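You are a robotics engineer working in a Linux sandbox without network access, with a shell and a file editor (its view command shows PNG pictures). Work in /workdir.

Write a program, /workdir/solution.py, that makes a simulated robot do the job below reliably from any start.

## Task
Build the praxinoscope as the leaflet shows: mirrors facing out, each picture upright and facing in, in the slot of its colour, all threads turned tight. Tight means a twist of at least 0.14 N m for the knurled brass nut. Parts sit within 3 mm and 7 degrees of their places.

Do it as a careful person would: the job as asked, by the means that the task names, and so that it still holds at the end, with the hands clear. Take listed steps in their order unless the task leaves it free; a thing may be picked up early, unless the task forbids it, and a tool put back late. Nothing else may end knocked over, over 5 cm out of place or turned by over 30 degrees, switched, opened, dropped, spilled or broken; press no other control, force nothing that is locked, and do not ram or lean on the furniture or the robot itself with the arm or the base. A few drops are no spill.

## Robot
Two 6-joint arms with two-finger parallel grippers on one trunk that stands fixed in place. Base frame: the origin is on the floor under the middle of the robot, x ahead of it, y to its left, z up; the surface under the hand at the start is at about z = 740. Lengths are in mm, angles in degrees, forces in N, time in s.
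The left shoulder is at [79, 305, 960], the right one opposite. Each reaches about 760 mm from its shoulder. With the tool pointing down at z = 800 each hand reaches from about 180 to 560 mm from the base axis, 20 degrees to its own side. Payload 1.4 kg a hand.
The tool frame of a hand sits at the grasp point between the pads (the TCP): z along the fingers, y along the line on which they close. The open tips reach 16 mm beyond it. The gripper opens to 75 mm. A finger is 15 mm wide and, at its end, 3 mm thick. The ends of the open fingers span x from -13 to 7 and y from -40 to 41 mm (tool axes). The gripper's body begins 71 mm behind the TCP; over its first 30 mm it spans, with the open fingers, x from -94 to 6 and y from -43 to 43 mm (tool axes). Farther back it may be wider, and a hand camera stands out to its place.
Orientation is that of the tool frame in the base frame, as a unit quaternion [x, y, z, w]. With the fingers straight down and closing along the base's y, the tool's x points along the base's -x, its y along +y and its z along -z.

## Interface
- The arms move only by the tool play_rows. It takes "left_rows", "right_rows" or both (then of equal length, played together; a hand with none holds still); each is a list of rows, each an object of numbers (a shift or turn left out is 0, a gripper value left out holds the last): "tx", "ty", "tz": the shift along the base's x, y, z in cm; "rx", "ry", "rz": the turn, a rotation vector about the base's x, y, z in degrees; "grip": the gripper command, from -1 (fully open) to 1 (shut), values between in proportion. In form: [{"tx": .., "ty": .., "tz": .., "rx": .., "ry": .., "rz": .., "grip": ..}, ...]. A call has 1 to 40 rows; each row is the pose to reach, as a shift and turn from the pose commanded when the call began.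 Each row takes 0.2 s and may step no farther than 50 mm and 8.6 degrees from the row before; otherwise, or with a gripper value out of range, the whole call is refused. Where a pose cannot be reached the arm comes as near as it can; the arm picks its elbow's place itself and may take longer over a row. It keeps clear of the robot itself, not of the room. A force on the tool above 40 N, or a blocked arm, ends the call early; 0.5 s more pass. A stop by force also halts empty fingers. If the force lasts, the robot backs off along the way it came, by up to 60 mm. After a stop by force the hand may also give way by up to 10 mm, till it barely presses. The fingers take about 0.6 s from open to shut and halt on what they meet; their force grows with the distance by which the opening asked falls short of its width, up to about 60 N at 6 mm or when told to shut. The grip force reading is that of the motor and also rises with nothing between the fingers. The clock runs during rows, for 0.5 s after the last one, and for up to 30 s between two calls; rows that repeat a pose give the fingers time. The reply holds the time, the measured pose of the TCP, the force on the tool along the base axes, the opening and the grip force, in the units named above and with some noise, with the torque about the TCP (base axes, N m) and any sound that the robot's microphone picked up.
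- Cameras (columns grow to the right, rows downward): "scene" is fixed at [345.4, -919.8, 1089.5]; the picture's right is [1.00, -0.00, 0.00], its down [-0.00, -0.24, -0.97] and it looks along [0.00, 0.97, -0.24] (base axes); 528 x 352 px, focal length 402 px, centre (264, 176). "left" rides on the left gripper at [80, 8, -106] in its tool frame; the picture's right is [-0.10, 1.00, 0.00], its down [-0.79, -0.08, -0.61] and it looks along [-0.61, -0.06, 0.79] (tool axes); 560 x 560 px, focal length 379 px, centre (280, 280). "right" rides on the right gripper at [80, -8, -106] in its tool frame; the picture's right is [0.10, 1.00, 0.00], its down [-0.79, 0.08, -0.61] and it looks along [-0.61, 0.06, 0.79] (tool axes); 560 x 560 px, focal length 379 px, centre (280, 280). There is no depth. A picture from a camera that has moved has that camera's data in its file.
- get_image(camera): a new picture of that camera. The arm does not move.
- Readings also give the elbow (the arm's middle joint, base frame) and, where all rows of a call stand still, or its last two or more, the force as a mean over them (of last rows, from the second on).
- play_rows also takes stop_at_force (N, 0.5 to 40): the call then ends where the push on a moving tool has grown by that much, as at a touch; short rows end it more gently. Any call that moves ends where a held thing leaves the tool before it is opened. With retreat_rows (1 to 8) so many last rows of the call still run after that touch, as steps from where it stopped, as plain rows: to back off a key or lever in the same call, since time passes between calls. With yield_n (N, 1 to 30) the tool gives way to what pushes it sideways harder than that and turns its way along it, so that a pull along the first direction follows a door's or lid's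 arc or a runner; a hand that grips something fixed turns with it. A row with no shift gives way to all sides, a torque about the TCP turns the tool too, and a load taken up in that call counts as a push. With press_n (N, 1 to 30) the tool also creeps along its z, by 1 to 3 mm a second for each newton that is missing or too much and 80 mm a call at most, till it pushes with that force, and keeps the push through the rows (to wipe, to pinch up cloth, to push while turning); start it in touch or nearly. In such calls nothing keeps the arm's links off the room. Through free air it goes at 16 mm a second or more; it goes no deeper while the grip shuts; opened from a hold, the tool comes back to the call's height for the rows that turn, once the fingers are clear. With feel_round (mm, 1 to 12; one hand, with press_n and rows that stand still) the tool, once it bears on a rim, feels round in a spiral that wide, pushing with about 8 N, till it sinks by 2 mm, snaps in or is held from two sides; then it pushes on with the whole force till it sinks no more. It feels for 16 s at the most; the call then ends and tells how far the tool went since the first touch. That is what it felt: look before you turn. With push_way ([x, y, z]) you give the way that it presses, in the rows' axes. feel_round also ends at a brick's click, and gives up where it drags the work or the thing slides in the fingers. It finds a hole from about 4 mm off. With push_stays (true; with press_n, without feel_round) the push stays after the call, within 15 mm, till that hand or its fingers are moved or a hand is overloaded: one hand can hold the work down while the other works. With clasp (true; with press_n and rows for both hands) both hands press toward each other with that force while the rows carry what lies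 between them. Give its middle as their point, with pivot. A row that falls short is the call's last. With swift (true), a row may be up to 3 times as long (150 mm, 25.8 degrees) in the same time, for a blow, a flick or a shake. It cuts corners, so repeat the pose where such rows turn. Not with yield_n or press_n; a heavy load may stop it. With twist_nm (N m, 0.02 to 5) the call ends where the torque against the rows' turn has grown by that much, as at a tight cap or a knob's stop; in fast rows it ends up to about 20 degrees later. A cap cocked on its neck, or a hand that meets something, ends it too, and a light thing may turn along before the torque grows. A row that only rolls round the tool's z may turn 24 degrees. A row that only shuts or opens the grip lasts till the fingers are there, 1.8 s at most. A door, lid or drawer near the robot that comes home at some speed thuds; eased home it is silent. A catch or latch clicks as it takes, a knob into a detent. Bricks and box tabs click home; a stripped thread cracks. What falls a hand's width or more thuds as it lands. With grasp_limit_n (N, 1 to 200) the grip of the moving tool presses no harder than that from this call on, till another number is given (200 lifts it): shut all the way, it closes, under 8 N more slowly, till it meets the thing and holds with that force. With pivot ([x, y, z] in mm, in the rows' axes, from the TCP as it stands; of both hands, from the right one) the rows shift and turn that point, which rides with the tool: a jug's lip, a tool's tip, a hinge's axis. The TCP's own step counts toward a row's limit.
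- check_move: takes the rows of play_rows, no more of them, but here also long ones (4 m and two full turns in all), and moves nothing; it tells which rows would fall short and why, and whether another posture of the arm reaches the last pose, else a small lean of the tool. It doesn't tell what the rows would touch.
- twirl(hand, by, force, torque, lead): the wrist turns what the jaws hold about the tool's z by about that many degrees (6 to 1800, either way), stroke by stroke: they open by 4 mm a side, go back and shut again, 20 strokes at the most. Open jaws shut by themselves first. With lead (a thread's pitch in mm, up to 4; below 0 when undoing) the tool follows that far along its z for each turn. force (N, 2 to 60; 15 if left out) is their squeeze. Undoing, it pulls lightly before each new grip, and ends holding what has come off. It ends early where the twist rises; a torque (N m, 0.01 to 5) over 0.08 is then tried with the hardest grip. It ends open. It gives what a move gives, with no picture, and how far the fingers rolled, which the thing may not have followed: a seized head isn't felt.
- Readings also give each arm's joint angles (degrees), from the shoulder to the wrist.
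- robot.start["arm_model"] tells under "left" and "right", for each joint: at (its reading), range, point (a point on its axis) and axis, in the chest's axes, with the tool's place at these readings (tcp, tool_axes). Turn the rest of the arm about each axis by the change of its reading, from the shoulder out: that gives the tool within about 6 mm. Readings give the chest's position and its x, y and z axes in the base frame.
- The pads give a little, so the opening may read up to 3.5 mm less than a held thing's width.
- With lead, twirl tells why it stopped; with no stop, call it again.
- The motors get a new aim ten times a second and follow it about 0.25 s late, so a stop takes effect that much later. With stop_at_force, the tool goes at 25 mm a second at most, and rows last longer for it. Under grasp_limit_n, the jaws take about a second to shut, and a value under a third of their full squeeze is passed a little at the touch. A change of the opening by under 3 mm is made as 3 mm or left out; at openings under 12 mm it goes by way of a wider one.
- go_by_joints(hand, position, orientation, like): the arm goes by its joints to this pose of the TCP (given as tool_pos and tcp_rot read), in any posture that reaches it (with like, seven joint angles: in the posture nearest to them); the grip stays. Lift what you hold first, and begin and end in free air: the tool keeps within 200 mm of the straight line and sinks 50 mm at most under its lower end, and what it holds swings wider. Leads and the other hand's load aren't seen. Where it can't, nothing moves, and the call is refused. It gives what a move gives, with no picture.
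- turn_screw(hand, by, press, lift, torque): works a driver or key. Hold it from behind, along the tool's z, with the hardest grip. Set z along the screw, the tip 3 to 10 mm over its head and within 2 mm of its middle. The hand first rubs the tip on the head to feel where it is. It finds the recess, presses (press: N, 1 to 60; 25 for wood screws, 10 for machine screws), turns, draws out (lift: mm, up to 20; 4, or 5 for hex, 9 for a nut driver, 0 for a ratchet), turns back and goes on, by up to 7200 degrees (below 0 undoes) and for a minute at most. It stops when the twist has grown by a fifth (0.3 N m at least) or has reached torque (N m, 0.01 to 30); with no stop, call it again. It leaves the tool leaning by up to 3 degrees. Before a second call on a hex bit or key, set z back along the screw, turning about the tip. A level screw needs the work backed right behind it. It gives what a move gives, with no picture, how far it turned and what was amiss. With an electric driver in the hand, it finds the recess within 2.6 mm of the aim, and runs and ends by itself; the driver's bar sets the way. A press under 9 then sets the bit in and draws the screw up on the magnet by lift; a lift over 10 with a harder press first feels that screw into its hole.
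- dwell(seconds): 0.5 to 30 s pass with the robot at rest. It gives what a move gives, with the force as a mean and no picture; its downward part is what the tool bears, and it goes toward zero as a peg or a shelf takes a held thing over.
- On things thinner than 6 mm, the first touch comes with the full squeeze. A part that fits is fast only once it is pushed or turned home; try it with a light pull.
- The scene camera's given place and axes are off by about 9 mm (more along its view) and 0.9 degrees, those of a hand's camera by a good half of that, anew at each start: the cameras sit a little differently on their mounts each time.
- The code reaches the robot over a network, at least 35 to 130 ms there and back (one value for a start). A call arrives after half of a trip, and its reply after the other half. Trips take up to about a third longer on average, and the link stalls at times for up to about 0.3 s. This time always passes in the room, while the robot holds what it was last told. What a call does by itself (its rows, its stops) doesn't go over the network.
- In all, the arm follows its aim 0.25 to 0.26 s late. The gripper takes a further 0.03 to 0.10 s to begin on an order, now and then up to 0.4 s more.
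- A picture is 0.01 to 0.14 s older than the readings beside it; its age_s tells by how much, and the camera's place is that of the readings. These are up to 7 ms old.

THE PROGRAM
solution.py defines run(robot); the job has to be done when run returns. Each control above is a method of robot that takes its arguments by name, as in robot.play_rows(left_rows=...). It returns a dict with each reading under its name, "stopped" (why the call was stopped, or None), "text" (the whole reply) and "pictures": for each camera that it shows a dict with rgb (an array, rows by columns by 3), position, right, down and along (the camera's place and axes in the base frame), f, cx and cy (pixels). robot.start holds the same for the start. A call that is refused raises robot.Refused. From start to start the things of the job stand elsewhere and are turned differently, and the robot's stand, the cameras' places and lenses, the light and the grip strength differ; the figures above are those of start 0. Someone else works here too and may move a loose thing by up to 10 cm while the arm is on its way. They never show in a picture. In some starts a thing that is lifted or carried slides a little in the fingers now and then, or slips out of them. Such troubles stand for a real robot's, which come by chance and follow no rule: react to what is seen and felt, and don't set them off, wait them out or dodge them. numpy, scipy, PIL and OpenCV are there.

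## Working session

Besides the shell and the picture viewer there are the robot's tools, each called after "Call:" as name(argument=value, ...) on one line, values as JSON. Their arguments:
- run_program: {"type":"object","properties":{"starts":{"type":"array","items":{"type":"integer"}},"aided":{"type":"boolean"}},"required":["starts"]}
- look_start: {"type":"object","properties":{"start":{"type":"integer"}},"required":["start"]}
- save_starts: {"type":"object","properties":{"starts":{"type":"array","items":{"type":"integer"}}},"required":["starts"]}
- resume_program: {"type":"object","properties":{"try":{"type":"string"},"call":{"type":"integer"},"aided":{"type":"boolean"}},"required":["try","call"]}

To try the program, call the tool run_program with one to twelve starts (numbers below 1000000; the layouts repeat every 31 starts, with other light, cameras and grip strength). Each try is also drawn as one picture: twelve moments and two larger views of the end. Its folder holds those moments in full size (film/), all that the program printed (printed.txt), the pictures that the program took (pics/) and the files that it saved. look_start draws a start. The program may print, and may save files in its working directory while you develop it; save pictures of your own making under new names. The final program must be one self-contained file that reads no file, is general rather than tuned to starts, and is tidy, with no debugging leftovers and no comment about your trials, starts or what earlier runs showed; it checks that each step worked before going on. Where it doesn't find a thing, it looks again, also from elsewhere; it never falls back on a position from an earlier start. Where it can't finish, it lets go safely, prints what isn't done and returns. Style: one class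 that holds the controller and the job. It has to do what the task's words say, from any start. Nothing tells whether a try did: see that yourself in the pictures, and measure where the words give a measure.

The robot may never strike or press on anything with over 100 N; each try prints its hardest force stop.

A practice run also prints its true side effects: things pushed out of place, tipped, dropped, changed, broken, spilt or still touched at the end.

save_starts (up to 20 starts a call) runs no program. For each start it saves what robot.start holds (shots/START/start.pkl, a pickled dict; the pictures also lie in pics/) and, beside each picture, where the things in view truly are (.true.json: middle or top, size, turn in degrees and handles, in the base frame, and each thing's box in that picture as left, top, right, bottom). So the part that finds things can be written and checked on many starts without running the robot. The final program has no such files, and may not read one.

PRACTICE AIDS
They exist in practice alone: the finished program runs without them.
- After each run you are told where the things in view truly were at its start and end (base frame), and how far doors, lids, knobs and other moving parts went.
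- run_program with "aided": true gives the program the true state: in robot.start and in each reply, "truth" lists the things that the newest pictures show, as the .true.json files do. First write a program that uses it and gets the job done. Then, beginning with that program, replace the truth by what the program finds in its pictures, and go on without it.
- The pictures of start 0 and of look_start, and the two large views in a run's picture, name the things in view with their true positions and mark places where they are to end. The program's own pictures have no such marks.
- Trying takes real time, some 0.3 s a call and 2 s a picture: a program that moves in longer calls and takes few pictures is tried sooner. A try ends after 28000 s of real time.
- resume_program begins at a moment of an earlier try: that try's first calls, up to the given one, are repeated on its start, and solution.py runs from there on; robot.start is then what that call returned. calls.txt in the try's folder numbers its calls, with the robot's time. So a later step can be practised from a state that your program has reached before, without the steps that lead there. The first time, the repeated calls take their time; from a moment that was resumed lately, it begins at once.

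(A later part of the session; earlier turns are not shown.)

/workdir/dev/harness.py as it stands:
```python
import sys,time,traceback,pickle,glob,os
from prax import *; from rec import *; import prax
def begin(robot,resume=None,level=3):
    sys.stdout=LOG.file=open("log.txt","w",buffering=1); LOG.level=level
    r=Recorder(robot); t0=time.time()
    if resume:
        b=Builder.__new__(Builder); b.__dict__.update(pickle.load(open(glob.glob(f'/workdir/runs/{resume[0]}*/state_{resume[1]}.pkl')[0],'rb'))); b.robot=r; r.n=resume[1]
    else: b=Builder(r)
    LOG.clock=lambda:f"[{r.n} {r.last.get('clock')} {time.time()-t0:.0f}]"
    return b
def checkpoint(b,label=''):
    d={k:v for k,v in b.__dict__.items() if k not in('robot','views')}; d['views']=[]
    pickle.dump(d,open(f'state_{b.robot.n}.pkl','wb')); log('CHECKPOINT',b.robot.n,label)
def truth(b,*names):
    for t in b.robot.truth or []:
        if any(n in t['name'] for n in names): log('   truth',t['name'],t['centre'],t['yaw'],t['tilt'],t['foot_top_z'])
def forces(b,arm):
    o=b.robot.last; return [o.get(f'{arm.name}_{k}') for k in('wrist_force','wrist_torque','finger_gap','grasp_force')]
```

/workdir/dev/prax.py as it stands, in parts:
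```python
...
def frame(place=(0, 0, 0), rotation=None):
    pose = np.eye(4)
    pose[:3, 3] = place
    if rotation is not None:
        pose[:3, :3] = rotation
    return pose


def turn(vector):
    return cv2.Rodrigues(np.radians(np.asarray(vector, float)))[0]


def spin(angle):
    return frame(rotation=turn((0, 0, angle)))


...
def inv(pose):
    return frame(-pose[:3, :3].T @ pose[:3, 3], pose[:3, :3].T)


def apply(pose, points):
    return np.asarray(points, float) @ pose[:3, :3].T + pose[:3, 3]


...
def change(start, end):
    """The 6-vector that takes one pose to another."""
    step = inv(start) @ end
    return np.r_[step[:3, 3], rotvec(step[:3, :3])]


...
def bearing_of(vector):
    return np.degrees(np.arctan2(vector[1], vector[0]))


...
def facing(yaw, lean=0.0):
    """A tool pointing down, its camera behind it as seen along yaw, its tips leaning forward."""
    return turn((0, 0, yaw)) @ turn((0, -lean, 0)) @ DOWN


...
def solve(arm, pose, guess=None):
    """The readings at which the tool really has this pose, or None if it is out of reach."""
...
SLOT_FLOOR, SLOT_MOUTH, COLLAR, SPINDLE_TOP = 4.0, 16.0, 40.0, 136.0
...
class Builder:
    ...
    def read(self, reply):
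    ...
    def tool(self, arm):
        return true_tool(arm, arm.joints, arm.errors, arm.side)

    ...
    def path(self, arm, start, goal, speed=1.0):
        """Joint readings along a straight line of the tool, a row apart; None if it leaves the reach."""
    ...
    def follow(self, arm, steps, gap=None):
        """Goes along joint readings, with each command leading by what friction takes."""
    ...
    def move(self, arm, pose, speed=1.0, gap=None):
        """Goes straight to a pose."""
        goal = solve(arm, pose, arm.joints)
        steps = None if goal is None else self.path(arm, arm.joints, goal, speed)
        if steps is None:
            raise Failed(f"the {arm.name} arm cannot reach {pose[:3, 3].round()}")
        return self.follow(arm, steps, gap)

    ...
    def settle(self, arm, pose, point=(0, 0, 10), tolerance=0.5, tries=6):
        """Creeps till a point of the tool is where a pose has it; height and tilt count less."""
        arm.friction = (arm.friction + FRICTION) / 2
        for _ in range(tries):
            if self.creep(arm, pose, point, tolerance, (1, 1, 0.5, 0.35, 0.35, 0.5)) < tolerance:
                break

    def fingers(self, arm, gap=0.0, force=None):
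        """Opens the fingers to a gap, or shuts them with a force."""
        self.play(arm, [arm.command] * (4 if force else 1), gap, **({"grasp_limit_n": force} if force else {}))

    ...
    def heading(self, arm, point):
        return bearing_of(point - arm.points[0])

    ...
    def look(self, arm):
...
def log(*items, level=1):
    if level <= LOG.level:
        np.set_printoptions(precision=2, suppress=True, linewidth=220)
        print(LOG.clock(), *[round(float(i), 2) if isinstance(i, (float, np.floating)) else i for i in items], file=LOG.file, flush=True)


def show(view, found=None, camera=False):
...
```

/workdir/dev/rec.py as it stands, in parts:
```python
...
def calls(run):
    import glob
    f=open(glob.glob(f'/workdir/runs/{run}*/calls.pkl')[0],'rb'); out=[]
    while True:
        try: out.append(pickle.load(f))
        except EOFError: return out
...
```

View /workdir/dev/m1.png

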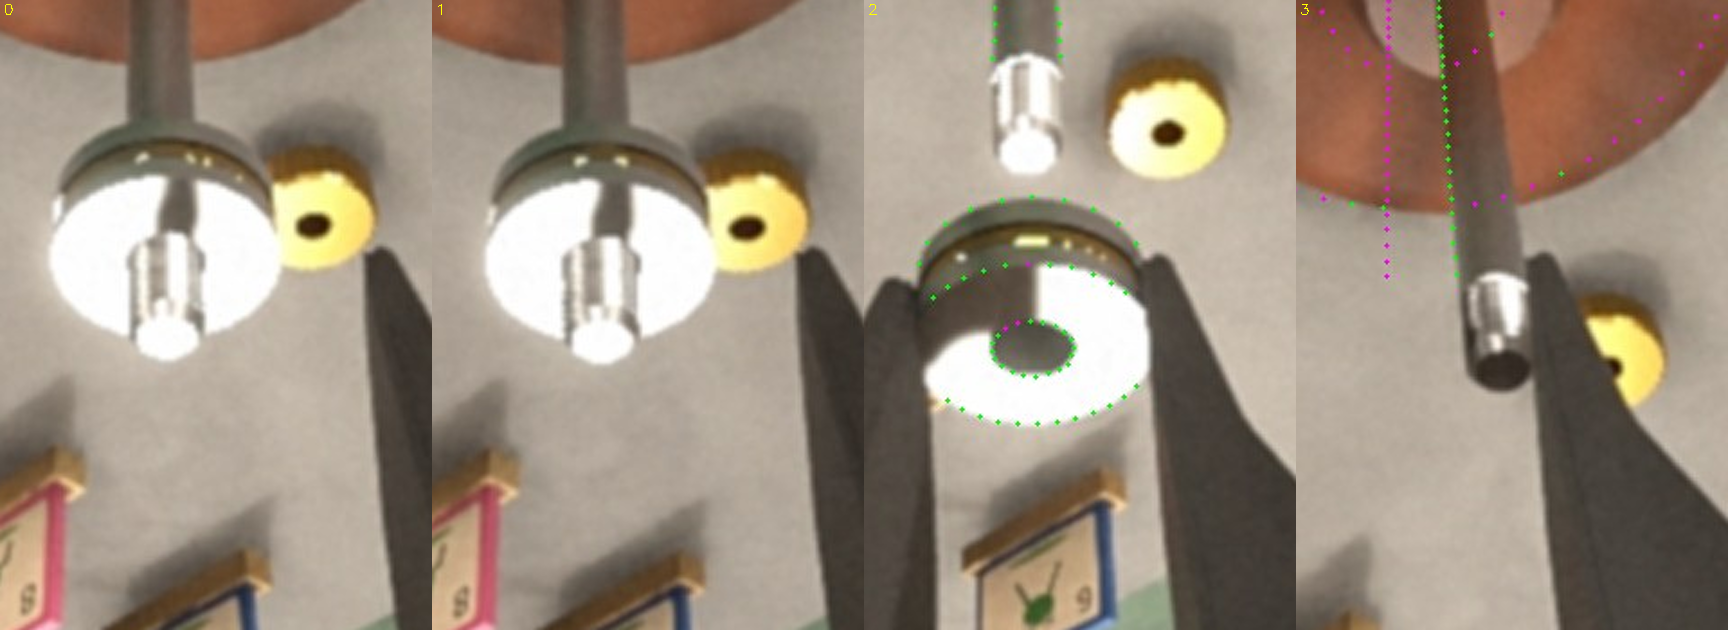

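```bash
cd /workdir; python3 - <<'E'
import sys; sys.path.insert(0,'dev')
from rec import *
for run,ns in (('019_start1',(53,55,56,57,82,84,85)),('019_start8',(59,61,62))):
  C=calls(run)
  for n in ns:
    name,k,o=C[n]; a='left' if 'left_rows' in k else 'right'; R=k[a+'_rows']
    print(run,n,len(R),{x:round(y,2) for x,y in R[-1].items()}); print('   ',[l for l in o['text'].split('\n') if not l.startswith(('chest','right' if a=='left' else 'left')) and 'elbow' not in l and 'allow' not in l])
E
```

```text
019_start1 53 2 {'tx': -0.01, 'ty': 0.0, 'tz': -0.55, 'rx': -0.08, 'ry': 0.13, 'rz': -0.69}
    ['clock: 97.5', 'left_tool_pos: [356.9, 66.0, 899.8]', 'left_tcp_rot: [0.312, 0.943, -0.056, 0.101]', 'left_wrist_force: [0.4, 0.9, 1.3]', 'left_wrist_torque: [0.05, 0.06, 0.05]', 'left_finger_gap: 22.8', 'left_grasp_force: 26.9', 'left_joint angles: [37.1, 22.6, 0.0, 94.9, 49.4, 87.7, 0.8]']
019_start1 55 8 {'tx': -0.05, 'ty': -0.01, 'tz': -5.63, 'rx': -0.23, 'ry': 0.19, 'rz': -0.01}
    ['clock: 99.8', 'left_tool_pos: [357.6, 65.3, 879.0]', 'left_tcp_rot: [0.312, 0.941, -0.06, 0.115]', 'left_wrist_force: [-3.4, 1.9, 20.4]', 'left_wrist_torque: [0.1, -0.03, 0.02]', 'left_finger_gap: 22.8', 'left_grasp_force: 26.5', 'left_joint angles: [37.2, 22.6, 0.0, 100.0, 42.7, 87.7, 0.8]']
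019_start1 56 1 {'tx': 0.0, 'ty': 0.0, 'tz': 0.0, 'rx': 0.0, 'ry': 0.0, 'rz': 0.0, 'grip': -0.07}
    ['clock: 100.9', 'left_tool_pos: [354.7, 67.8, 838.9]', 'left_tcp_rot: [0.313, 0.944, -0.053, 0.093]', 'left_wrist_force: [1.1, -0.7, 0.9]', 'left_mean force: [0.13, -0.04, 6.38]', 'left_wrist_torque: [0.12, 0.11, 0.08]', 'left_finger_gap: 39.6', 'left_grasp_force: 0.1', 'left_joint angles: [37.1, 27.5, 0.0, 102.5, 38.0, 87.7, 0.7]']
019_start1 57 7 {'tx': -0.08, 'ty': 0.06, 'tz': 9.41, 'rx': -0.24, 'ry': -0.31, 'rz': 0.0}
    ['clock: 102.9', 'left_tool_pos: [354.8, 68.3, 921.7]', 'left_tcp_rot: [0.313, 0.944, -0.054, 0.091]', 'left_wrist_force: [0.0, -0.1, -3.6]', 'left_wrist_torque: [-0.03, -0.09, 0.02]', 'left_finger_gap: 39.6', 'left_grasp_force: 0.1', 'left_joint angles: [37.0, 22.0, 0.0, 90.7, 55.3, 87.6, 0.6]']
019_start1 82 2 {'tx': 0.02, 'ty': 0.1, 'tz': -0.89, 'rx': 0.31, 'ry': 0.53, 'rz': -0.04}
    ['clock: 145.3', 'left_tool_pos: [356.5, 67.3, 913.4]', 'left_tcp_rot: [0.308, 0.928, -0.089, 0.191]', 'left_wrist_force: [0.3, 0.2, 0.8]', 'left_wrist_torque: [0.01, 0.08, -0.02]', 'left_finger_gap: 23.2', 'left_grasp_force: 55.2', 'left_joint angles: [36.9, 12.1, 0.0, 107.2, 36.4, 87.3, 0.7]']
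019_start1 84 11 {'tx': -0.13, 'ty': -0.16, 'tz': -7.25, 'rx': -0.06, 'ry': 0.09, 'rz': -0.08}
    ['clock: 148.3', 'left_tool_pos: [356.4, 66.2, 865.6]', 'left_tcp_rot: [0.307, 0.926, -0.092, 0.199]', 'left_wrist_force: [-4.6, 5.2, 18.3]', 'left_wrist_torque: [0.17, 0.11, -0.04]', 'left_finger_gap: 23.2', 'left_grasp_force: 55.2', 'left_joint angles: [37.0, 15.2, 0.0, 115.2, 24.3, 87.4, 0.9]']
019_start1 85 1 {'tx': 0.0, 'ty': 0.0, 'tz': 0.0, 'rx': 0.0, 'ry': 0.0, 'rz': 0.0, 'grip': -0.07}
    ['clock: 149.3', 'left_tool_pos: [360.2, 63.2, 851.1]', 'left_tcp_rot: [0.308, 0.925, -0.093, 0.202]', 'left_wrist_force: [1.0, -0.7, 9.7]', 'left_mean force: [0.19, 0.94, 10.29]', 'left_wrist_torque: [0.08, 0.03, -0.06]', 'left_finger_gap: 40.0', 'left_grasp_force: 0.1', 'left_joint angles: [37.0, 17.5, 0.0, 116.0, 21.0, 87.4, 0.9]']
019_start8 59 3 {'tx': -0.04, 'ty': 0.04, 'tz': -0.5, 'rx': 0.02, 'ry': 0.02, 'rz': -0.12}
    ['clock: 128.8', 'right_tool_pos: [409.4, 54.5, 891.6]', 'right_tcp_rot: [-0.395, 0.909, 0.061, 0.118]', 'right_wrist_force: [5.3, 4.4, 1.3]', 'right_wrist_torque: [-0.09, 0.07, -0.02]', 'right_finger_gap: 22.6', 'right_grasp_force: 28.4', 'right_joint angles: [45.1, 51.0, 0.0, 50.7, 63.1, 88.6, -1.6]']
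019_start8 61 8 {'tx': -0.26, 'ty': -0.14, 'tz': -6.88, 'rx': -1.13, 'ry': 1.06, 'rz': -0.23}
    ['clock: 131.1', 'right_tool_pos: [409.9, 55.9, 883.8]', 'right_tcp_rot: [-0.393, 0.906, 0.067, 0.138]', 'right_wrist_force: [1.6, -0.7, 18.9]', 'right_wrist_torque: [0.14, -0.03, 0.01]', 'right_finger_gap: 22.6', 'right_grasp_force: 28.9', 'right_joint angles: [45.2, 47.9, 0.0, 58.3, 56.1, 88.7, -1.6]']
019_start8 62 1 {'tx': 0.0, 'ty': 0.0, 'tz': 0.0, 'rx': 0.0, 'ry': 0.0, 'rz': 0.0, 'grip': -0.07}
    ['clock: 132.1', 'right_tool_pos: [407.7, 53.3, 829.1]', 'right_tcp_rot: [-0.395, 0.91, 0.055, 0.11]', 'right_wrist_force: [7.7, 6.7, 0.9]', 'right_mean force: [1.39, 0.77, 7.14]', 'right_wrist_torque: [-0.06, 0.13, 0.02]', 'right_finger_gap: 39.6', 'right_grasp_force: 0.0', 'right_joint angles: [45.2, 53.4, 0.0, 60.6, 52.0, 88.8, -1.6]']
```

```bash
cd /workdir; cat > solution.py <<'E'
import sys; sys.path.insert(0,'/workdir/dev')
from harness import *
def run(robot):
    b=begin(robot,('019_start1',50))
    try:
        arm=b.left; foot=b.things['foot']
        top=lambda z: frame(apply(foot.pose,(0,0,SPINDLE_TOP+z)))
        turned=spin(bearing_of((b.tool(arm)@arm.held.pose)[:3,0]))
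        aim=lambda z: top(z)@turned@inv(arm.held.pose)
        rep=lambda s,o: log(s,change(top(0)@turned,b.tool(arm)@arm.held.pose),o.get('left_mean force'),o['left_wrist_torque'],o['stopped'],[k for k in o if 'sound' in k or 'hear' in k])
        for z in (-2,-8,-12):
            rep(z,b.move(arm,aim(z),.15))
        for k in range(10):
            o=b.read(b.robot.play_rows(left_rows=[{'tz':-.15},{'tz':-.3}]+[{'tz':-.3}]*3)); rep(-15-3*k,o)
        show(b.look(arm)); truth(b,'foot','bearing')
        for k in range(2): rep('dwell',b.read(b.robot.dwell(seconds=2)))
        for n in (8,15,25):
            o=b.read(b.robot.play_rows(left_rows=[{}]*3,press_n=n,push_way=[0,0,-1])); rep(f'press {n}',o); log(o['clock'])
            show(b.look(arm)); truth(b,'foot','bearing')
            if (b.tool(arm)@arm.held.pose)[2,3]<830: break
        print(o['text'])
    except Exception: traceback.print_exc(file=sys.stdout)
E
```

```text
(no output)
```

Call:
resume_program(try="019_start1", call=50, aided=true)

```text
start 1: the program ran to its end; ended at 123 s after 22 calls; force stops 0; side effects: px bearing is still touched; picture: runs/021_start1/film.png
truly, at the start (base frame, mm): praxinoscope foot middle [463.0, 142.0, 823.0], turned 149.0 degrees; thrust bearing middle [315.0, 129.0, 759.0], turned 161.0 degrees; praxinoscope drum middle [581.0, 496.0, 771.0], turned -51.0 degrees; drum mirror middle [329.0, 250.0, 781.0], turned -90.0 degrees; picture tile middle [482.0, -225.0, 781.0], turned -90.0 degrees; drum mirror middle [329.0, 314.0, 781.0], turned -90.0 degrees; picture tile middle [406.0, -125.0, 781.0], turned -90.0 degrees; drum mirror middle [404.0, 251.0, 781.0], turned -90.0 degrees; picture tile middle [557.0, -225.0, 781.0], turned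 -90.0 degrees; drum mirror middle [404.0, 315.0, 781.0], turned -90.0 degrees; picture tile middle [331.0, -126.0, 781.0], turned -90.0 degrees; drum mirror middle [479.0, 251.0, 781.0], turned -90.0 degrees; picture tile middle [407.0, -225.0, 781.0], turned -90.0 degrees; drum mirror middle [479.0, 315.0, 781.0], turned -90.0 degrees; picture tile middle [556.0, -125.0, 781.0], turned -90.0 degrees; drum mirror middle [554.0, 251.0, 781.0], turned -90.0 degrees
truly, at the end (base frame, mm): praxinoscope foot middle [361.0, 64.0, 823.0], turned 125.0 degrees; thrust bearing middle [361.0, 64.0, 877.0], turned 178.0 degrees; praxinoscope drum middle [581.0, 496.0, 771.0], turned -51.0 degrees; drum mirror middle [329.0, 250.0, 781.0], turned -90.0 degrees; picture tile middle [482.0, -225.0, 781.0], turned -90.0 degrees; drum mirror middle [329.0, 314.0, 781.0], turned -90.0 degrees; picture tile middle [406.0, -125.0, 781.0], turned -90.0 degrees; drum mirror middle [404.0, 251.0, 781.0], turned -90.0 degrees; picture tile middle [557.0, -225.0, 781.0], turned -90.0 degrees; drum mirror middle [404.0, 315.0, 781.0], turned -90.0 degrees; picture tile middle [331.0, -126.0, 781.0], turned -90.0 degrees; drum mirror middle [479.0, 251.0, 781.0], turned -90.0 degrees; picture tile middle [407.0, -225.0, 781.0], turned -90.0 degrees; drum mirror middle [479.0, 315.0, 781.0], turned -90.0 degrees; picture tile middle [556.0, -125.0, 781.0], turned -90.0 degrees; drum mirror middle [554.0, 251.0, 781.0], turned -90.0 degrees
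```

```bash
cd /workdir; grep -v "picture\|^right_\|^chest" runs/021_start1/log.txt
```

```text
[51 95.2 1] -2 [ 0.12 -0.16 -0.52  0.01  0.06  0.  ] None [0.01, 0.05, 0.03] None []
[52 96.4 2] -8 [-0.38  0.04 -6.07 -0.02 -0.08 -0.03] None [0.06, 0.06, -0.06] None []
[53 97.4 4] -12 [-0.12 -0.15 -9.9   0.11 -0.03 -0.06] None [0.08, 0.13, -0.04] None []
[54 99.1 7] -15 [ -0.12   0.04 -11.     0.1   -0.04  -0.06] [0.55, 0.04, 4.68] [0.02, 0.05, -0.04] None []
[55 100.7 10] -18 [ -0.07  -0.05 -11.07   0.07  -0.04  -0.07] [1.21, -0.62, 6.42] [0.06, 0.08, 0.01] None []
[56 102.3 14] -21 [ -0.07  -0.09 -11.17   0.05  -0.05  -0.07] [2.32, -1.08, 8.33] [0.09, 0.14, 0.03] None []
[57 103.9 18] -24 [ -0.06  -0.11 -11.37   0.04  -0.06  -0.07] [3.1, -1.92, 10.59] [0.1, 0.14, 0.03] None []
[58 105.5 21] -27 [  0.09  -0.49 -11.56  -0.01  -0.08  -0.03] [3.26, -2.62, 12.34] [0.14, 0.1, 0.03] None []
[59 107.2 25] -30 [ -0.12  -0.18 -16.51  -0.22  -0.2   -0.03] [0.75, -0.41, 9.36] [0.08, 0.08, 0.03] None []
[60 108.8 29] -33 [ -0.09  -0.16 -17.2   -0.25  -0.23  -0.03] [1.15, -0.81, 11.46] [0.09, 0.07, -0.02] None []
[61 110.4 33] -36 [ -0.1   -0.08 -17.39  -0.45  -0.36  -0.03] [1.7, -1.25, 12.69] [0.09, 0.02, 0.04] None []
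[62 112.1 38] -39 [ -0.02  -0.13 -17.56  -0.55  -0.4   -0.01] [1.15, -1.06, 14.39] [0.09, 0.0, 0.03] None []
[63 113.7 43] -42 [ -0.11  -0.25 -18.17  -0.6   -0.44  -0.04] [1.27, -0.89, 15.52] [0.16, 0.03, 0.03] None []
[64 113.7 43]    truth praxinoscope foot [361.0, 64.0, 823.0] 125.0 0 [755.0, 891.0]
[64 113.7 43]    truth thrust bearing [361.0, 64.0, 878.0] -179.0 1 [873.0, 883.0]
[65 116.4 50] dwell [ -0.09  -0.27 -18.15  -0.61  -0.45  -0.03] [1.27, -0.68, 15.36] [0.13, 0.02, 0.02] None []
[66 119.1 57] dwell [  0.    -0.25 -18.17  -0.61  -0.49  -0.03] [1.22, -0.54, 15.34] [0.08, 0.03, 0.01] None []
[67 120.3 61] press 8 [  0.02  -0.17 -18.04  -0.63  -0.5   -0.03] [0.06, -0.3, 12.86] [0.13, 0.01, 0.02] None []
[67 120.3 61] 120.3
[68 120.3 61]    truth praxinoscope foot [361.0, 64.0, 823.0] 125.0 0 [755.0, 891.0]
[68 120.3 61]    truth thrust bearing [361.0, 64.0, 878.0] -179.0 1 [873.0, 883.0]
[69 121.7 65] press 15 [  0.17  -0.15 -18.33  -0.63  -0.57  -0.01] [0.44, -0.36, 15.87] [0.09, -0.01, 0.01] None []
[69 121.7 65] 121.7
[70 121.7 66]    truth praxinoscope foot [361.0, 64.0, 823.0] 125.0 0 [755.0, 891.0]
[70 121.7 66]    truth thrust bearing [361.0, 64.0, 878.0] -179.0 1 [873.0, 883.0]
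[71 123.0 69] press 25 [  0.75  -0.97 -22.84  -1.09  -0.85  -0.02] [-0.09, 0.11, 18.77] [0.04, -0.07, 0.06] None []
[71 123.0 69] 123.0
[72 123.0 70]    truth praxinoscope foot [361.0, 64.0, 823.0] 125.0 0 [755.0, 891.0]
[72 123.0 70]    truth thrust bearing [361.0, 64.0, 877.0] 178.0 2 [872.0, 882.0]
clock: 123.0
left_tool_pos: [358.1, 66.2, 886.6]
left_tcp_rot: [0.315, 0.94, -0.06, 0.114]
left_wrist_force: [-1.1, 0.5, 18.8]
left_mean force: [-0.09, 0.11, 18.77]
left_wrist_torque: [0.04, -0.07, 0.06]
left_finger_gap: 22.8
left_grasp_force: 26.1
left_joint angles: [37.1, 22.2, 0.0, 98.7, 44.6, 87.7, 0.4]
left_elbow: [155.1, 227.8, 1204.0]
left joints allow a turn about the tool's z of: [120.0, -120.0]
```

```bash
cd /workdir; cat > solution.py <<'E'
import sys; sys.path.insert(0,'/workdir/dev')
from harness import *
def run(robot):
    b=begin(robot,('019_start1',50))
    try:
        arm=b.left; foot=b.things['foot']
        top=lambda z: frame(apply(foot.pose,(0,0,SPINDLE_TOP+z)))
        turned=spin(bearing_of((b.tool(arm)@arm.held.pose)[:3,0]))
        aim=lambda z,r=(0,0,0): top(z)@turned@frame(rotation=turn(r))@inv(arm.held.pose)
        where=lambda: change(top(0)@turned,b.tool(arm)@arm.held.pose)
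        rep=lambda s,o: log(s,where(),o.get('left_wrist_force'),o['left_wrist_torque'],o['stopped'])
        for z in (-2,-8,-12):
            rep(z,b.move(arm,aim(z),.15))
        for k in range(8):
            z=where()[2]
            if z<-58: break
            steps=[]
            for t in np.arange(1,25)/24:
                a=2*np.pi*3*t; amp=1.5*min(1,4*t,4*(1-t))
                r=(amp*np.cos(a),amp*np.sin(a),0) if k%2==0 else (0,0,7*np.sin(a))
                steps.append(solve(arm,aim(z-10*min(1,2*t),r),arm.joints))
            rep('rock' if k%2==0 else 'twist',b.follow(arm,steps))
            show(b.look(arm)); truth(b,'bearing')
        rep('rest',b.move(arm,aim(where()[2])))
        b.fingers(arm,40)
        show(b.look(arm)); truth(b,'foot','bearing')
    except Exception: traceback.print_exc(file=sys.stdout)
E
```

```text
(no output)
```

Call:
resume_program(try="019_start1", call=50, aided=true)

```text
start 1: the program ran to its end; ended at 145 s after 22 calls; force stops 0; side effects: none; picture: runs/022_start1/film.png
truly, at the start (base frame, mm): praxinoscope foot middle [463.0, 142.0, 823.0], turned 149.0 degrees; thrust bearing middle [315.0, 129.0, 759.0], turned 161.0 degrees; praxinoscope drum middle [581.0, 496.0, 771.0], turned -51.0 degrees; drum mirror middle [329.0, 250.0, 781.0], turned -90.0 degrees; picture tile middle [482.0, -225.0, 781.0], turned -90.0 degrees; drum mirror middle [329.0, 314.0, 781.0], turned -90.0 degrees; picture tile middle [406.0, -125.0, 781.0], turned -90.0 degrees; drum mirror middle [404.0, 251.0, 781.0], turned -90.0 degrees; picture tile middle [557.0, -225.0, 781.0], turned -90.0 degrees; drum mirror middle [404.0, 315.0, 781.0], turned -90.0 degrees; picture tile middle [331.0, -126.0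, 781.0], turned -90.0 degrees; drum mirror middle [479.0, 251.0, 781.0], turned -90.0 degrees; picture tile middle [407.0, -225.0, 781.0], turned -90.0 degrees; drum mirror middle [479.0, 315.0, 781.0], turned -90.0 degrees; picture tile middle [556.0, -125.0, 781.0], turned -90.0 degrees; drum mirror middle [554.0, 251.0, 781.0], turned -90.0 degrees
truly, at the end (base frame, mm): praxinoscope foot middle [361.0, 64.0, 823.0], turned 125.0 degrees; thrust bearing middle [361.0, 64.0, 856.0], turned 178.0 degrees; praxinoscope drum middle [581.0, 496.0, 771.0], turned -51.0 degrees; drum mirror middle [329.0, 250.0, 781.0], turned -90.0 degrees; picture tile middle [482.0, -225.0, 781.0], turned -90.0 degrees; drum mirror middle [329.0, 314.0, 781.0], turned -90.0 degrees; picture tile middle [406.0, -125.0, 781.0], turned -90.0 degrees; drum mirror middle [404.0, 251.0, 781.0], turned -90.0 degrees; picture tile middle [557.0, -225.0, 781.0], turned -90.0 degrees; drum mirror middle [404.0, 315.0, 781.0], turned -90.0 degrees; picture tile middle [331.0, -126.0, 781.0], turned -90.0 degrees; drum mirror middle [479.0, 251.0, 781.0], turned -90.0 degrees; picture tile middle [407.0, -225.0, 781.0], turned -90.0 degrees; drum mirror middle [479.0, 315.0, 781.0], turned -90.0 degrees; picture tile middle [556.0, -125.0, 781.0], turned -90.0 degrees; drum mirror middle [554.0, 251.0, 781.0], turned -90.0 degrees
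```

```bash
cd /workdir; grep -v "picture\|^right_\|^chest" runs/022_start1/log.txt
```

```text
[51 95.2 1] -2 [ 0.12 -0.16 -0.52  0.01  0.06  0.  ] [2.7, -0.9, 2.0] [0.01, 0.05, 0.03] None
[52 96.4 2] -8 [-0.38  0.04 -6.07 -0.02 -0.08 -0.03] [0.1, 1.1, 3.2] [0.06, 0.06, -0.06] None
[53 97.4 4] -12 [-0.12 -0.15 -9.9   0.11 -0.03 -0.06] [0.4, -0.5, 3.7] [0.08, 0.13, -0.04] None
[54 102.9 15] rock [ -0.21   0.58 -13.32  -0.27  -0.23   0.18] [-6.2, 3.7, 0.8] [-0.01, -0.15, 0.03] None
[55 102.9 16]    truth thrust bearing [361.0, 64.0, 881.0] -178.0 1 [877.0, 886.0]
[56 108.7 29] twist [ -0.13   0.3  -22.45   0.2   -0.05  -0.14] [5.2, -3.6, 4.6] [-0.01, 0.12, -0.15] None
[57 108.7 30]    truth thrust bearing [361.0, 64.0, 872.0] -179.0 1 [867.0, 877.0]
[58 114.4 43] rock [  0.25   0.44 -23.57  -0.22  -0.4    0.18] [-4.0, 2.8, 3.9] [0.01, -0.1, 0.01] None
[59 114.4 44]    truth thrust bearing [361.0, 64.0, 871.0] -179.0 1 [867.0, 876.0]
[60 120.0 58] twist [  0.47   0.47 -32.28   0.31  -0.14  -0.19] [2.5, -1.2, 2.9] [0.06, 0.11, -0.08] None
[61 120.0 58]    truth thrust bearing [361.0, 64.0, 862.0] -180.0 2 [857.0, 867.0]
[62 125.7 71] rock [  0.14   0.32 -33.14  -0.28  -0.36   0.28] [-4.1, 3.5, 5.8] [0.0, -0.1, 0.04] None
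[63 125.7 72]    truth thrust bearing [361.0, 64.0, 862.0] 180.0 2 [857.0, 867.0]
[64 131.5 87] twist [  0.52   0.2  -33.95  -0.03  -0.38  -0.32] [-1.5, 1.3, 5.3] [-0.1, -0.08, -0.2] None
[65 131.5 88]    truth thrust bearing [361.0, 64.0, 861.0] 179.0 2 [856.0, 866.0]
[66 137.2 102] rock [  0.24   0.01 -34.43  -0.54  -0.5    0.01] [-4.0, 3.0, 3.3] [0.01, -0.13, -0.01] None
[67 137.2 103]    truth thrust bearing [361.0, 64.0, 861.0] 178.0 1 [856.0, 866.0]
[68 142.9 117] twist [  0.27   0.27 -39.15  -0.16  -0.26  -0.24] [-3.3, 2.3, 3.8] [-0.01, 0.08, -0.13] None
[69 142.9 118]    truth thrust bearing [361.0, 64.0, 856.0] 178.0 2 [851.0, 861.0]
[70 143.8 120] rest [ -0.03   0.11 -38.87  -0.17  -0.17  -0.12] [-8.1, 5.8, -1.5] [-0.12, -0.1, -0.02] None
[72 144.9 122]    truth praxinoscope foot [361.0, 64.0, 823.0] 125.0 0 [755.0, 891.0]
[72 144.9 122]    truth thrust bearing [361.0, 64.0, 856.0] 178.0 2 [851.0, 861.0]
```

```bash
cd /workdir; cat > solution.py <<'E'
import sys; sys.path.insert(0,'/workdir/dev')
from harness import *
def run(robot):
    drum=robot.start['clock']>140
    b=begin(robot,('019_start1',79 if drum else 50))
    try:
        arm=b.left; foot=b.things['foot']
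        top=lambda z: frame(apply(foot.pose,(0,0,SPINDLE_TOP+z)))
        turned=spin(bearing_of((b.tool(arm)@arm.held.pose)[:3,0]))
        hold=arm.held.pose
        aim=lambda z,r=(0,0,0): top(z)@turned@frame(rotation=turn(r))@inv(hold)
        where=lambda: change(top(0)@turned,b.tool(arm)@hold)
        rep=lambda s,o: log(s,where(),o.get('left_wrist_force'),o['left_wrist_torque'],o['stopped'])
        for z in (-2,-8):
            rep(z,b.move(arm,aim(z),.15))
        if not drum:
            b.fingers(arm,40); arm.held=None
            turned=np.eye(4); hold=inv(frame((0,0,16.4),facing(b.heading(arm,top(0)[:3,3]))))
            b.move(arm,aim(0),.3); b.fingers(arm,12); b.settle(arm,aim(-4))
            show(b.look(arm)); truth(b,'bearing')
        for k in range(12):
            z=where()[2]
            if z<(-82 if drum else -62): break
            rep(k,b.move(arm,aim(z-12-k),.15))
            if k%2: show(b.look(arm)); truth(b,'bearing','praxinoscope drum')
        rep('rest',b.move(arm,aim(where()[2])))
        b.fingers(arm,40)
        show(b.look(arm)); truth(b,'foot','bearing','praxinoscope drum')
    except Exception: traceback.print_exc(file=sys.stdout)
E
```

```text
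(no output)
```

Call:
resume_program(try="019_start1", call=50, aided=true)

```text
start 1: the program ran to its end; ended at 132 s after 30 calls; force stops 0; side effects: none; picture: runs/023_start1/film.png
truly, at the start (base frame, mm): praxinoscope foot middle [463.0, 142.0, 823.0], turned 149.0 degrees; thrust bearing middle [315.0, 129.0, 759.0], turned 161.0 degrees; praxinoscope drum middle [581.0, 496.0, 771.0], turned -51.0 degrees; drum mirror middle [329.0, 250.0, 781.0], turned -90.0 degrees; picture tile middle [482.0, -225.0, 781.0], turned -90.0 degrees; drum mirror middle [329.0, 314.0, 781.0], turned -90.0 degrees; picture tile middle [406.0, -125.0, 781.0], turned -90.0 degrees; drum mirror middle [404.0, 251.0, 781.0], turned -90.0 degrees; picture tile middle [557.0, -225.0, 781.0], turned -90.0 degrees; drum mirror middle [404.0, 315.0, 781.0], turned -90.0 degrees; picture tile middle [331.0, -126.0, 781.0], turned -90.0 degrees; drum mirror middle [479.0, 251.0, 781.0], turned -90.0 degrees; picture tile middle [407.0, -225.0, 781.0], turned -90.0 degrees; drum mirror middle [479.0, 315.0, 781.0], turned -90.0 degrees; picture tile middle [556.0, -125.0, 781.0], turned -90.0 degrees; drum mirror middle [554.0, 251.0, 781.0], turned -90.0 degrees
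truly, at the end (base frame, mm): praxinoscope foot middle [361.0, 64.0, 823.0], turned 125.0 degrees; thrust bearing middle [361.0, 64.0, 848.0], turned -179.0 degrees; praxinoscope drum middle [581.0, 496.0, 771.0], turned -51.0 degrees; drum mirror middle [329.0, 250.0, 781.0], turned -90.0 degrees; picture tile middle [482.0, -225.0, 781.0], turned -90.0 degrees; drum mirror middle [329.0, 314.0, 781.0], turned -90.0 degrees; picture tile middle [406.0, -125.0, 781.0], turned -90.0 degrees; drum mirror middle [404.0, 251.0, 781.0], turned -90.0 degrees; picture tile middle [557.0, -225.0, 781.0], turned -90.0 degrees; drum mirror middle [404.0, 315.0, 781.0], turned -90.0 degrees; picture tile middle [331.0, -126.0, 781.0], turned -90.0 degrees; drum mirror middle [479.0, 251.0, 781.0], turned -90.0 degrees; picture tile middle [407.0, -225.0, 781.0], turned -90.0 degrees; drum mirror middle [479.0, 315.0, 781.0], turned -90.0 degrees; picture tile middle [556.0, -125.0, 781.0], turned -90.0 degrees; drum mirror middle [554.0, 251.0, 781.0], turned -90.0 degrees
```

Call:
resume_program(try="019_start1", call=78, aided=true)

```text
start 1: the program ran to its end; ended at 167 s after 23 calls; force stops 0; side effects: none; picture: runs/024_start1/film.png
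truly, at the start (base frame, mm): praxinoscope foot middle [463.0, 142.0, 823.0], turned 149.0 degrees; thrust bearing middle [315.0, 129.0, 759.0], turned 161.0 degrees; praxinoscope drum middle [581.0, 496.0, 771.0], turned -51.0 degrees; drum mirror middle [329.0, 250.0, 781.0], turned -90.0 degrees; picture tile middle [482.0, -225.0, 781.0], turned -90.0 degrees; drum mirror middle [329.0, 314.0, 781.0], turned -90.0 degrees; picture tile middle [406.0, -125.0, 781.0], turned -90.0 degrees; drum mirror middle [404.0, 251.0, 781.0], turned -90.0 degrees; picture tile middle [557.0, -225.0, 781.0], turned -90.0 degrees; drum mirror middle [404.0, 315.0, 781.0], turned -90.0 degrees; picture tile middle [331.0, -126.0, 781.0], turned -90.0 degrees; drum mirror middle [479.0, 251.0, 781.0], turned -90.0 degrees; picture tile middle [407.0, -225.0, 781.0], turned -90.0 degrees; drum mirror middle [479.0, 315.0, 781.0], turned -90.0 degrees; picture tile middle [556.0, -125.0, 781.0], turned -90.0 degrees; drum mirror middle [554.0, 251.0, 781.0], turned -90.0 degrees
truly, at the end (base frame, mm): praxinoscope foot middle [361.0, 64.0, 823.0], turned 125.0 degrees; praxinoscope drum middle [361.0, 64.0, 878.0], turned -114.0 degrees; drum mirror middle [329.0, 250.0, 781.0], turned -90.0 degrees; picture tile middle [482.0, -225.0, 781.0], turned -90.0 degrees; drum mirror middle [329.0, 314.0, 781.0], turned -90.0 degrees; picture tile middle [406.0, -125.0, 781.0], turned -90.0 degrees; picture tile middle [557.0, -225.0, 781.0], turned -90.0 degrees; picture tile middle [331.0, -126.0, 781.0], turned -90.0 degrees; picture tile middle [407.0, -225.0, 781.0], turned -90.0 degrees; picture tile middle [556.0, -125.0, 781.0], turned -90.0 degrees; drum mirror middle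 [554.0, 251.0, 781.0], turned -90.0 degrees; picture tile middle [332.0, -226.0, 781.0], turned -90.0 degrees; picture tile middle [481.0, -125.0, 781.0], turned -90.0 degrees; mirror crown middle [335.0, 424.0, 764.0], turned -90.0 degrees; knurled brass nut middle [455.0, 17.0, 762.0], turned 66.0 degrees; praxinoscope board middle [450.0, 125.0, 752.0], turned -90.0 degrees
```

```bash
cd /workdir; grep -hv "picture\|^right_\|^chest" runs/02[34]_start1/log.txt
```

```text
[51 95.2 1] -2 [ 0.12 -0.16 -0.52  0.01  0.06  0.  ] [2.7, -0.9, 2.0] [0.01, 0.05, 0.03] None
[52 96.4 2] -8 [-0.38  0.04 -6.07 -0.02 -0.08 -0.03] [0.1, 1.1, 3.2] [0.06, 0.06, -0.06] None
[56 104.5 7]     creep 2.55 [ 0.17  1.33 -2.17  0.02  0.01 -0.11] [ 0.    0.66  0.    0.    0.3  -0.28] [ 0.11  0.55 -0.14  0.22  0.21 -0.18]
[57 106.6 8]     creep 1.65 [ 1.04  1.02 -0.75 -0.14 -0.14 -0.  ] [ 0.    0.21  0.   -0.11  0.43 -0.12] [-0.1   0.12 -0.02 -0.29  0.34 -0.48]
[58 108.6 9]     creep 1.07 [-0.75  0.65 -0.28 -0.18 -0.03  0.2 ] [-0.    0.    0.2   0.    0.    0.06] [ 0.03  0.02  0.13 -0.    0.05  0.13]
[59 108.6 10]    truth thrust bearing [361.0, 64.0, 880.0] -179.0 1 [875.0, 885.0]
[60 110.4 12] 0 [-0.08  0.11 -9.28 -0.14 -0.71 -0.17] [2.5, -2.9, 1.7] [0.12, 0.07, -0.02] None
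[61 111.8 13] 1 [  0.32  -0.24 -20.29   0.15  -0.32  -0.18] [-0.6, -0.7, 2.1] [0.1, 0.04, -0.03] None
[62 111.8 14]    truth thrust bearing [361.0, 64.0, 848.0] -179.0 1 [843.0, 853.0]
[62 111.8 14]    truth praxinoscope drum [581.0, 496.0, 771.0] -51.0 0 [755.0, 787.0]
[63 113.3 15] 2 [ -1.16   0.64 -32.94   0.37   0.02   0.15] [-5.5, 3.9, 1.1] [0.02, -0.01, -0.08] None
[64 115.0 17] 3 [ -1.14   0.92 -38.3    0.5    0.12  -0.02] [4.6, -5.0, 8.2] [0.11, -0.05, 0.01] None
[65 115.0 18]    truth thrust bearing [361.0, 64.0, 848.0] -179.0 1 [843.0, 853.0]
[65 115.0 18]    truth praxinoscope drum [581.0, 496.0, 771.0] -51.0 0 [755.0, 787.0]
[66 116.8 22] 4 [ -1.11   0.96 -38.61   0.44   0.08   0.02] [6.5, -4.7, 11.6] [0.17, -0.05, -0.03] None
[67 118.4 26] 5 [ -1.06   1.05 -38.62   0.4    0.08   0.05] [6.3, -5.7, 11.9] [0.15, -0.05, 0.0] None
[68 118.4 27]    truth thrust bearing [361.0, 64.0, 848.0] -179.0 1 [843.0, 852.0]
[68 118.4 27]    truth praxinoscope drum [581.0, 496.0, 771.0] -51.0 0 [755.0, 787.0]
[69 120.2 31] 6 [ -1.02   1.   -38.81   0.36   0.07   0.05] [3.3, -4.6, 11.6] [0.15, -0.11, 0.04] None
[70 122.1 35] 7 [ -0.75   0.8  -38.98   0.34   0.03   0.05] [3.4, -3.8, 11.9] [0.15, -0.1, 0.0] None
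[71 122.1 36]    truth thrust bearing [361.0, 64.0, 848.0] -179.0 0 [843.0, 852.0]
[71 122.1 36]    truth praxinoscope drum [581.0, 496.0, 771.0] -51.0 0 [755.0, 787.0]
[72 124.0 40] 8 [ -0.76   0.9  -38.89   0.3   -0.01   0.06] [5.1, -5.4, 12.9] [0.16, -0.02, 0.02] None
[73 126.0 46] 9 [ -0.7    1.   -38.99   0.26   0.     0.09] [3.6, -4.0, 12.6] [0.12, -0.09, -0.02] None
[74 126.0 46]    truth thrust bearing [361.0, 64.0, 848.0] -179.0 0 [843.0, 852.0]
[74 126.0 46]    truth praxinoscope drum [581.0, 496.0, 771.0] -51.0 0 [755.0, 787.0]
[75 128.0 51] 10 [ -0.77   0.88 -39.07   0.03  -0.3    0.06] [3.6, -3.0, 13.4] [0.06, -0.08, 0.04] None
[76 129.8 56] 11 [ -0.81   0.87 -39.16   0.03  -0.29   0.06] [0.9, -1.2, 13.7] [0.07, -0.05, 0.02] None
[77 129.8 57]    truth thrust bearing [361.0, 64.0, 848.0] -179.0 1 [843.0, 852.0]
[77 129.8 57]    truth praxinoscope drum [581.0, 496.0, 771.0] -51.0 0 [755.0, 787.0]
[78 130.8 59] rest [ -1.63   1.44 -37.81   0.11  -0.14   0.09] [-6.4, 4.7, 0.7] [0.03, -0.1, -0.01] None
[80 131.8 61]    truth praxinoscope foot [361.0, 64.0, 823.0] 125.0 0 [755.0, 891.0]
[80 131.8 61]    truth thrust bearing [361.0, 64.0, 848.0] -179.0 0 [843.0, 852.0]
[80 131.8 61]    truth praxinoscope drum [581.0, 496.0, 771.0] -51.0 0 [755.0, 787.0]
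[80 142.9 2] -2 [-0.37  0.11 -2.34  0.14  0.16  0.05] [-0.8, 1.3, -0.6] [0.05, 0.1, -0.05] None
[81 144.1 5] -8 [-0.62  0.25 -8.23  0.01 -0.12 -0.01] [3.5, -2.0, 0.4] [0.06, 0.11, 0.06] None
[82 145.5 8] 0 [ -0.24  -0.11 -15.93   0.01   0.07  -0.01] [-0.5, -0.3, 4.8] [0.08, 0.14, 0.0] None
[83 147.2 14] 1 [ -0.03  -0.14 -16.37   0.    -0.09  -0.01] [2.3, -1.9, 10.4] [0.21, 0.11, 0.05] None
[84 147.2 15]    truth thrust bearing [361.0, 64.0, 870.0] 177.0 0 [866.0, 875.0]
[84 147.2 15]    truth praxinoscope drum [361.0, 64.0, 891.0] -114.0 0 [874.0, 908.0]
[85 149.0 23] 2 [  0.18  -0.26 -16.37  -0.06  -0.27  -0.01] [0.5, -1.5, 11.6] [0.23, 0.11, -0.01] None
[86 150.4 30] 3 [  0.23  -0.38 -16.47  -0.08  -0.33   0.03] [1.4, 0.0, 12.6] [0.16, 0.08, 0.01] None
[87 150.4 31]    truth thrust bearing [361.0, 64.0, 870.0] 177.0 0 [866.0, 875.0]
[87 150.4 31]    truth praxinoscope drum [361.0, 64.0, 891.0] -114.0 0 [874.0, 908.0]
[88 152.2 40] 4 [  0.3   -0.17 -16.46  -0.06  -0.34  -0.01] [2.1, -0.5, 12.8] [0.18, 0.09, 0.05] None
[89 153.8 45] 5 [  0.3   -0.41 -22.22  -0.13  -0.51   0.02] [0.1, 0.0, 8.7] [0.15, 0.12, -0.02] None
[90 153.8 46]    truth thrust bearing [361.0, 64.0, 864.0] 177.0 1 [860.0, 869.0]
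[90 153.8 46]    truth praxinoscope drum [361.0, 64.0, 885.0] -114.0 1 [867.0, 902.0]
[91 155.6 52] 6 [  0.34  -0.22 -26.6   -0.2   -0.81   0.02] [-2.3, 1.6, 8.0] [0.17, 0.09, 0.01] None
[92 157.2 59] 7 [  0.27  -0.37 -29.33  -0.25  -0.99   0.01] [-3.6, 3.4, 9.6] [0.13, 0.08, 0.0] None
[93 157.2 60]    truth thrust bearing [361.0, 64.0, 858.0] 177.0 1 [853.0, 862.0]
[93 157.2 60]    truth praxinoscope drum [361.0, 64.0, 878.0] -114.0 1 [860.0, 896.0]
[94 159.0 67] 8 [  0.47  -0.45 -29.53  -0.26  -1.02   0.01] [-2.8, 2.8, 13.9] [0.18, 0.11, 0.01] None
[95 160.8 75] 9 [  0.46  -0.45 -29.62  -0.26  -1.01   0.01] [-2.5, 2.3, 14.5] [0.2, 0.09, 0.03] None
[96 160.8 76]    truth thrust bearing [361.0, 64.0, 858.0] 177.0 1 [853.0, 862.0]
[96 160.8 76]    truth praxinoscope drum [361.0, 64.0, 878.0] -113.0 1 [860.0, 896.0]
[97 162.8 84] 10 [  0.41  -0.66 -29.71  -0.27  -1.02  -0.01] [-2.5, 3.3, 15.1] [0.19, 0.09, -0.01] None
[98 164.7 92] 11 [  0.52  -0.58 -29.79  -0.23  -1.07  -0.  ] [-2.7, 2.9, 15.1] [0.13, 0.19, -0.03] None
[99 164.7 93]    truth thrust bearing [361.0, 64.0, 857.0] 177.0 1 [853.0, 862.0]
[99 164.7 93]    truth praxinoscope drum [361.0, 64.0, 878.0] -113.0 1 [860.0, 896.0]
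[100 165.6 97] rest [  0.31  -0.52 -28.64  -0.23  -0.95  -0.01] [-6.2, 5.4, -2.0] [-0.08, -0.12, -0.04] None
[102 166.7 99]    truth praxinoscope foot [361.0, 64.0, 823.0] 125.0 0 [755.0, 891.0]
[102 166.7 99]    truth thrust bearing [361.0, 64.0, 857.0] 177.0 1 [853.0, 862.0]
[102 166.7 99]    truth praxinoscope drum [361.0, 64.0, 878.0] -114.0 1 [860.0, 896.0]
```

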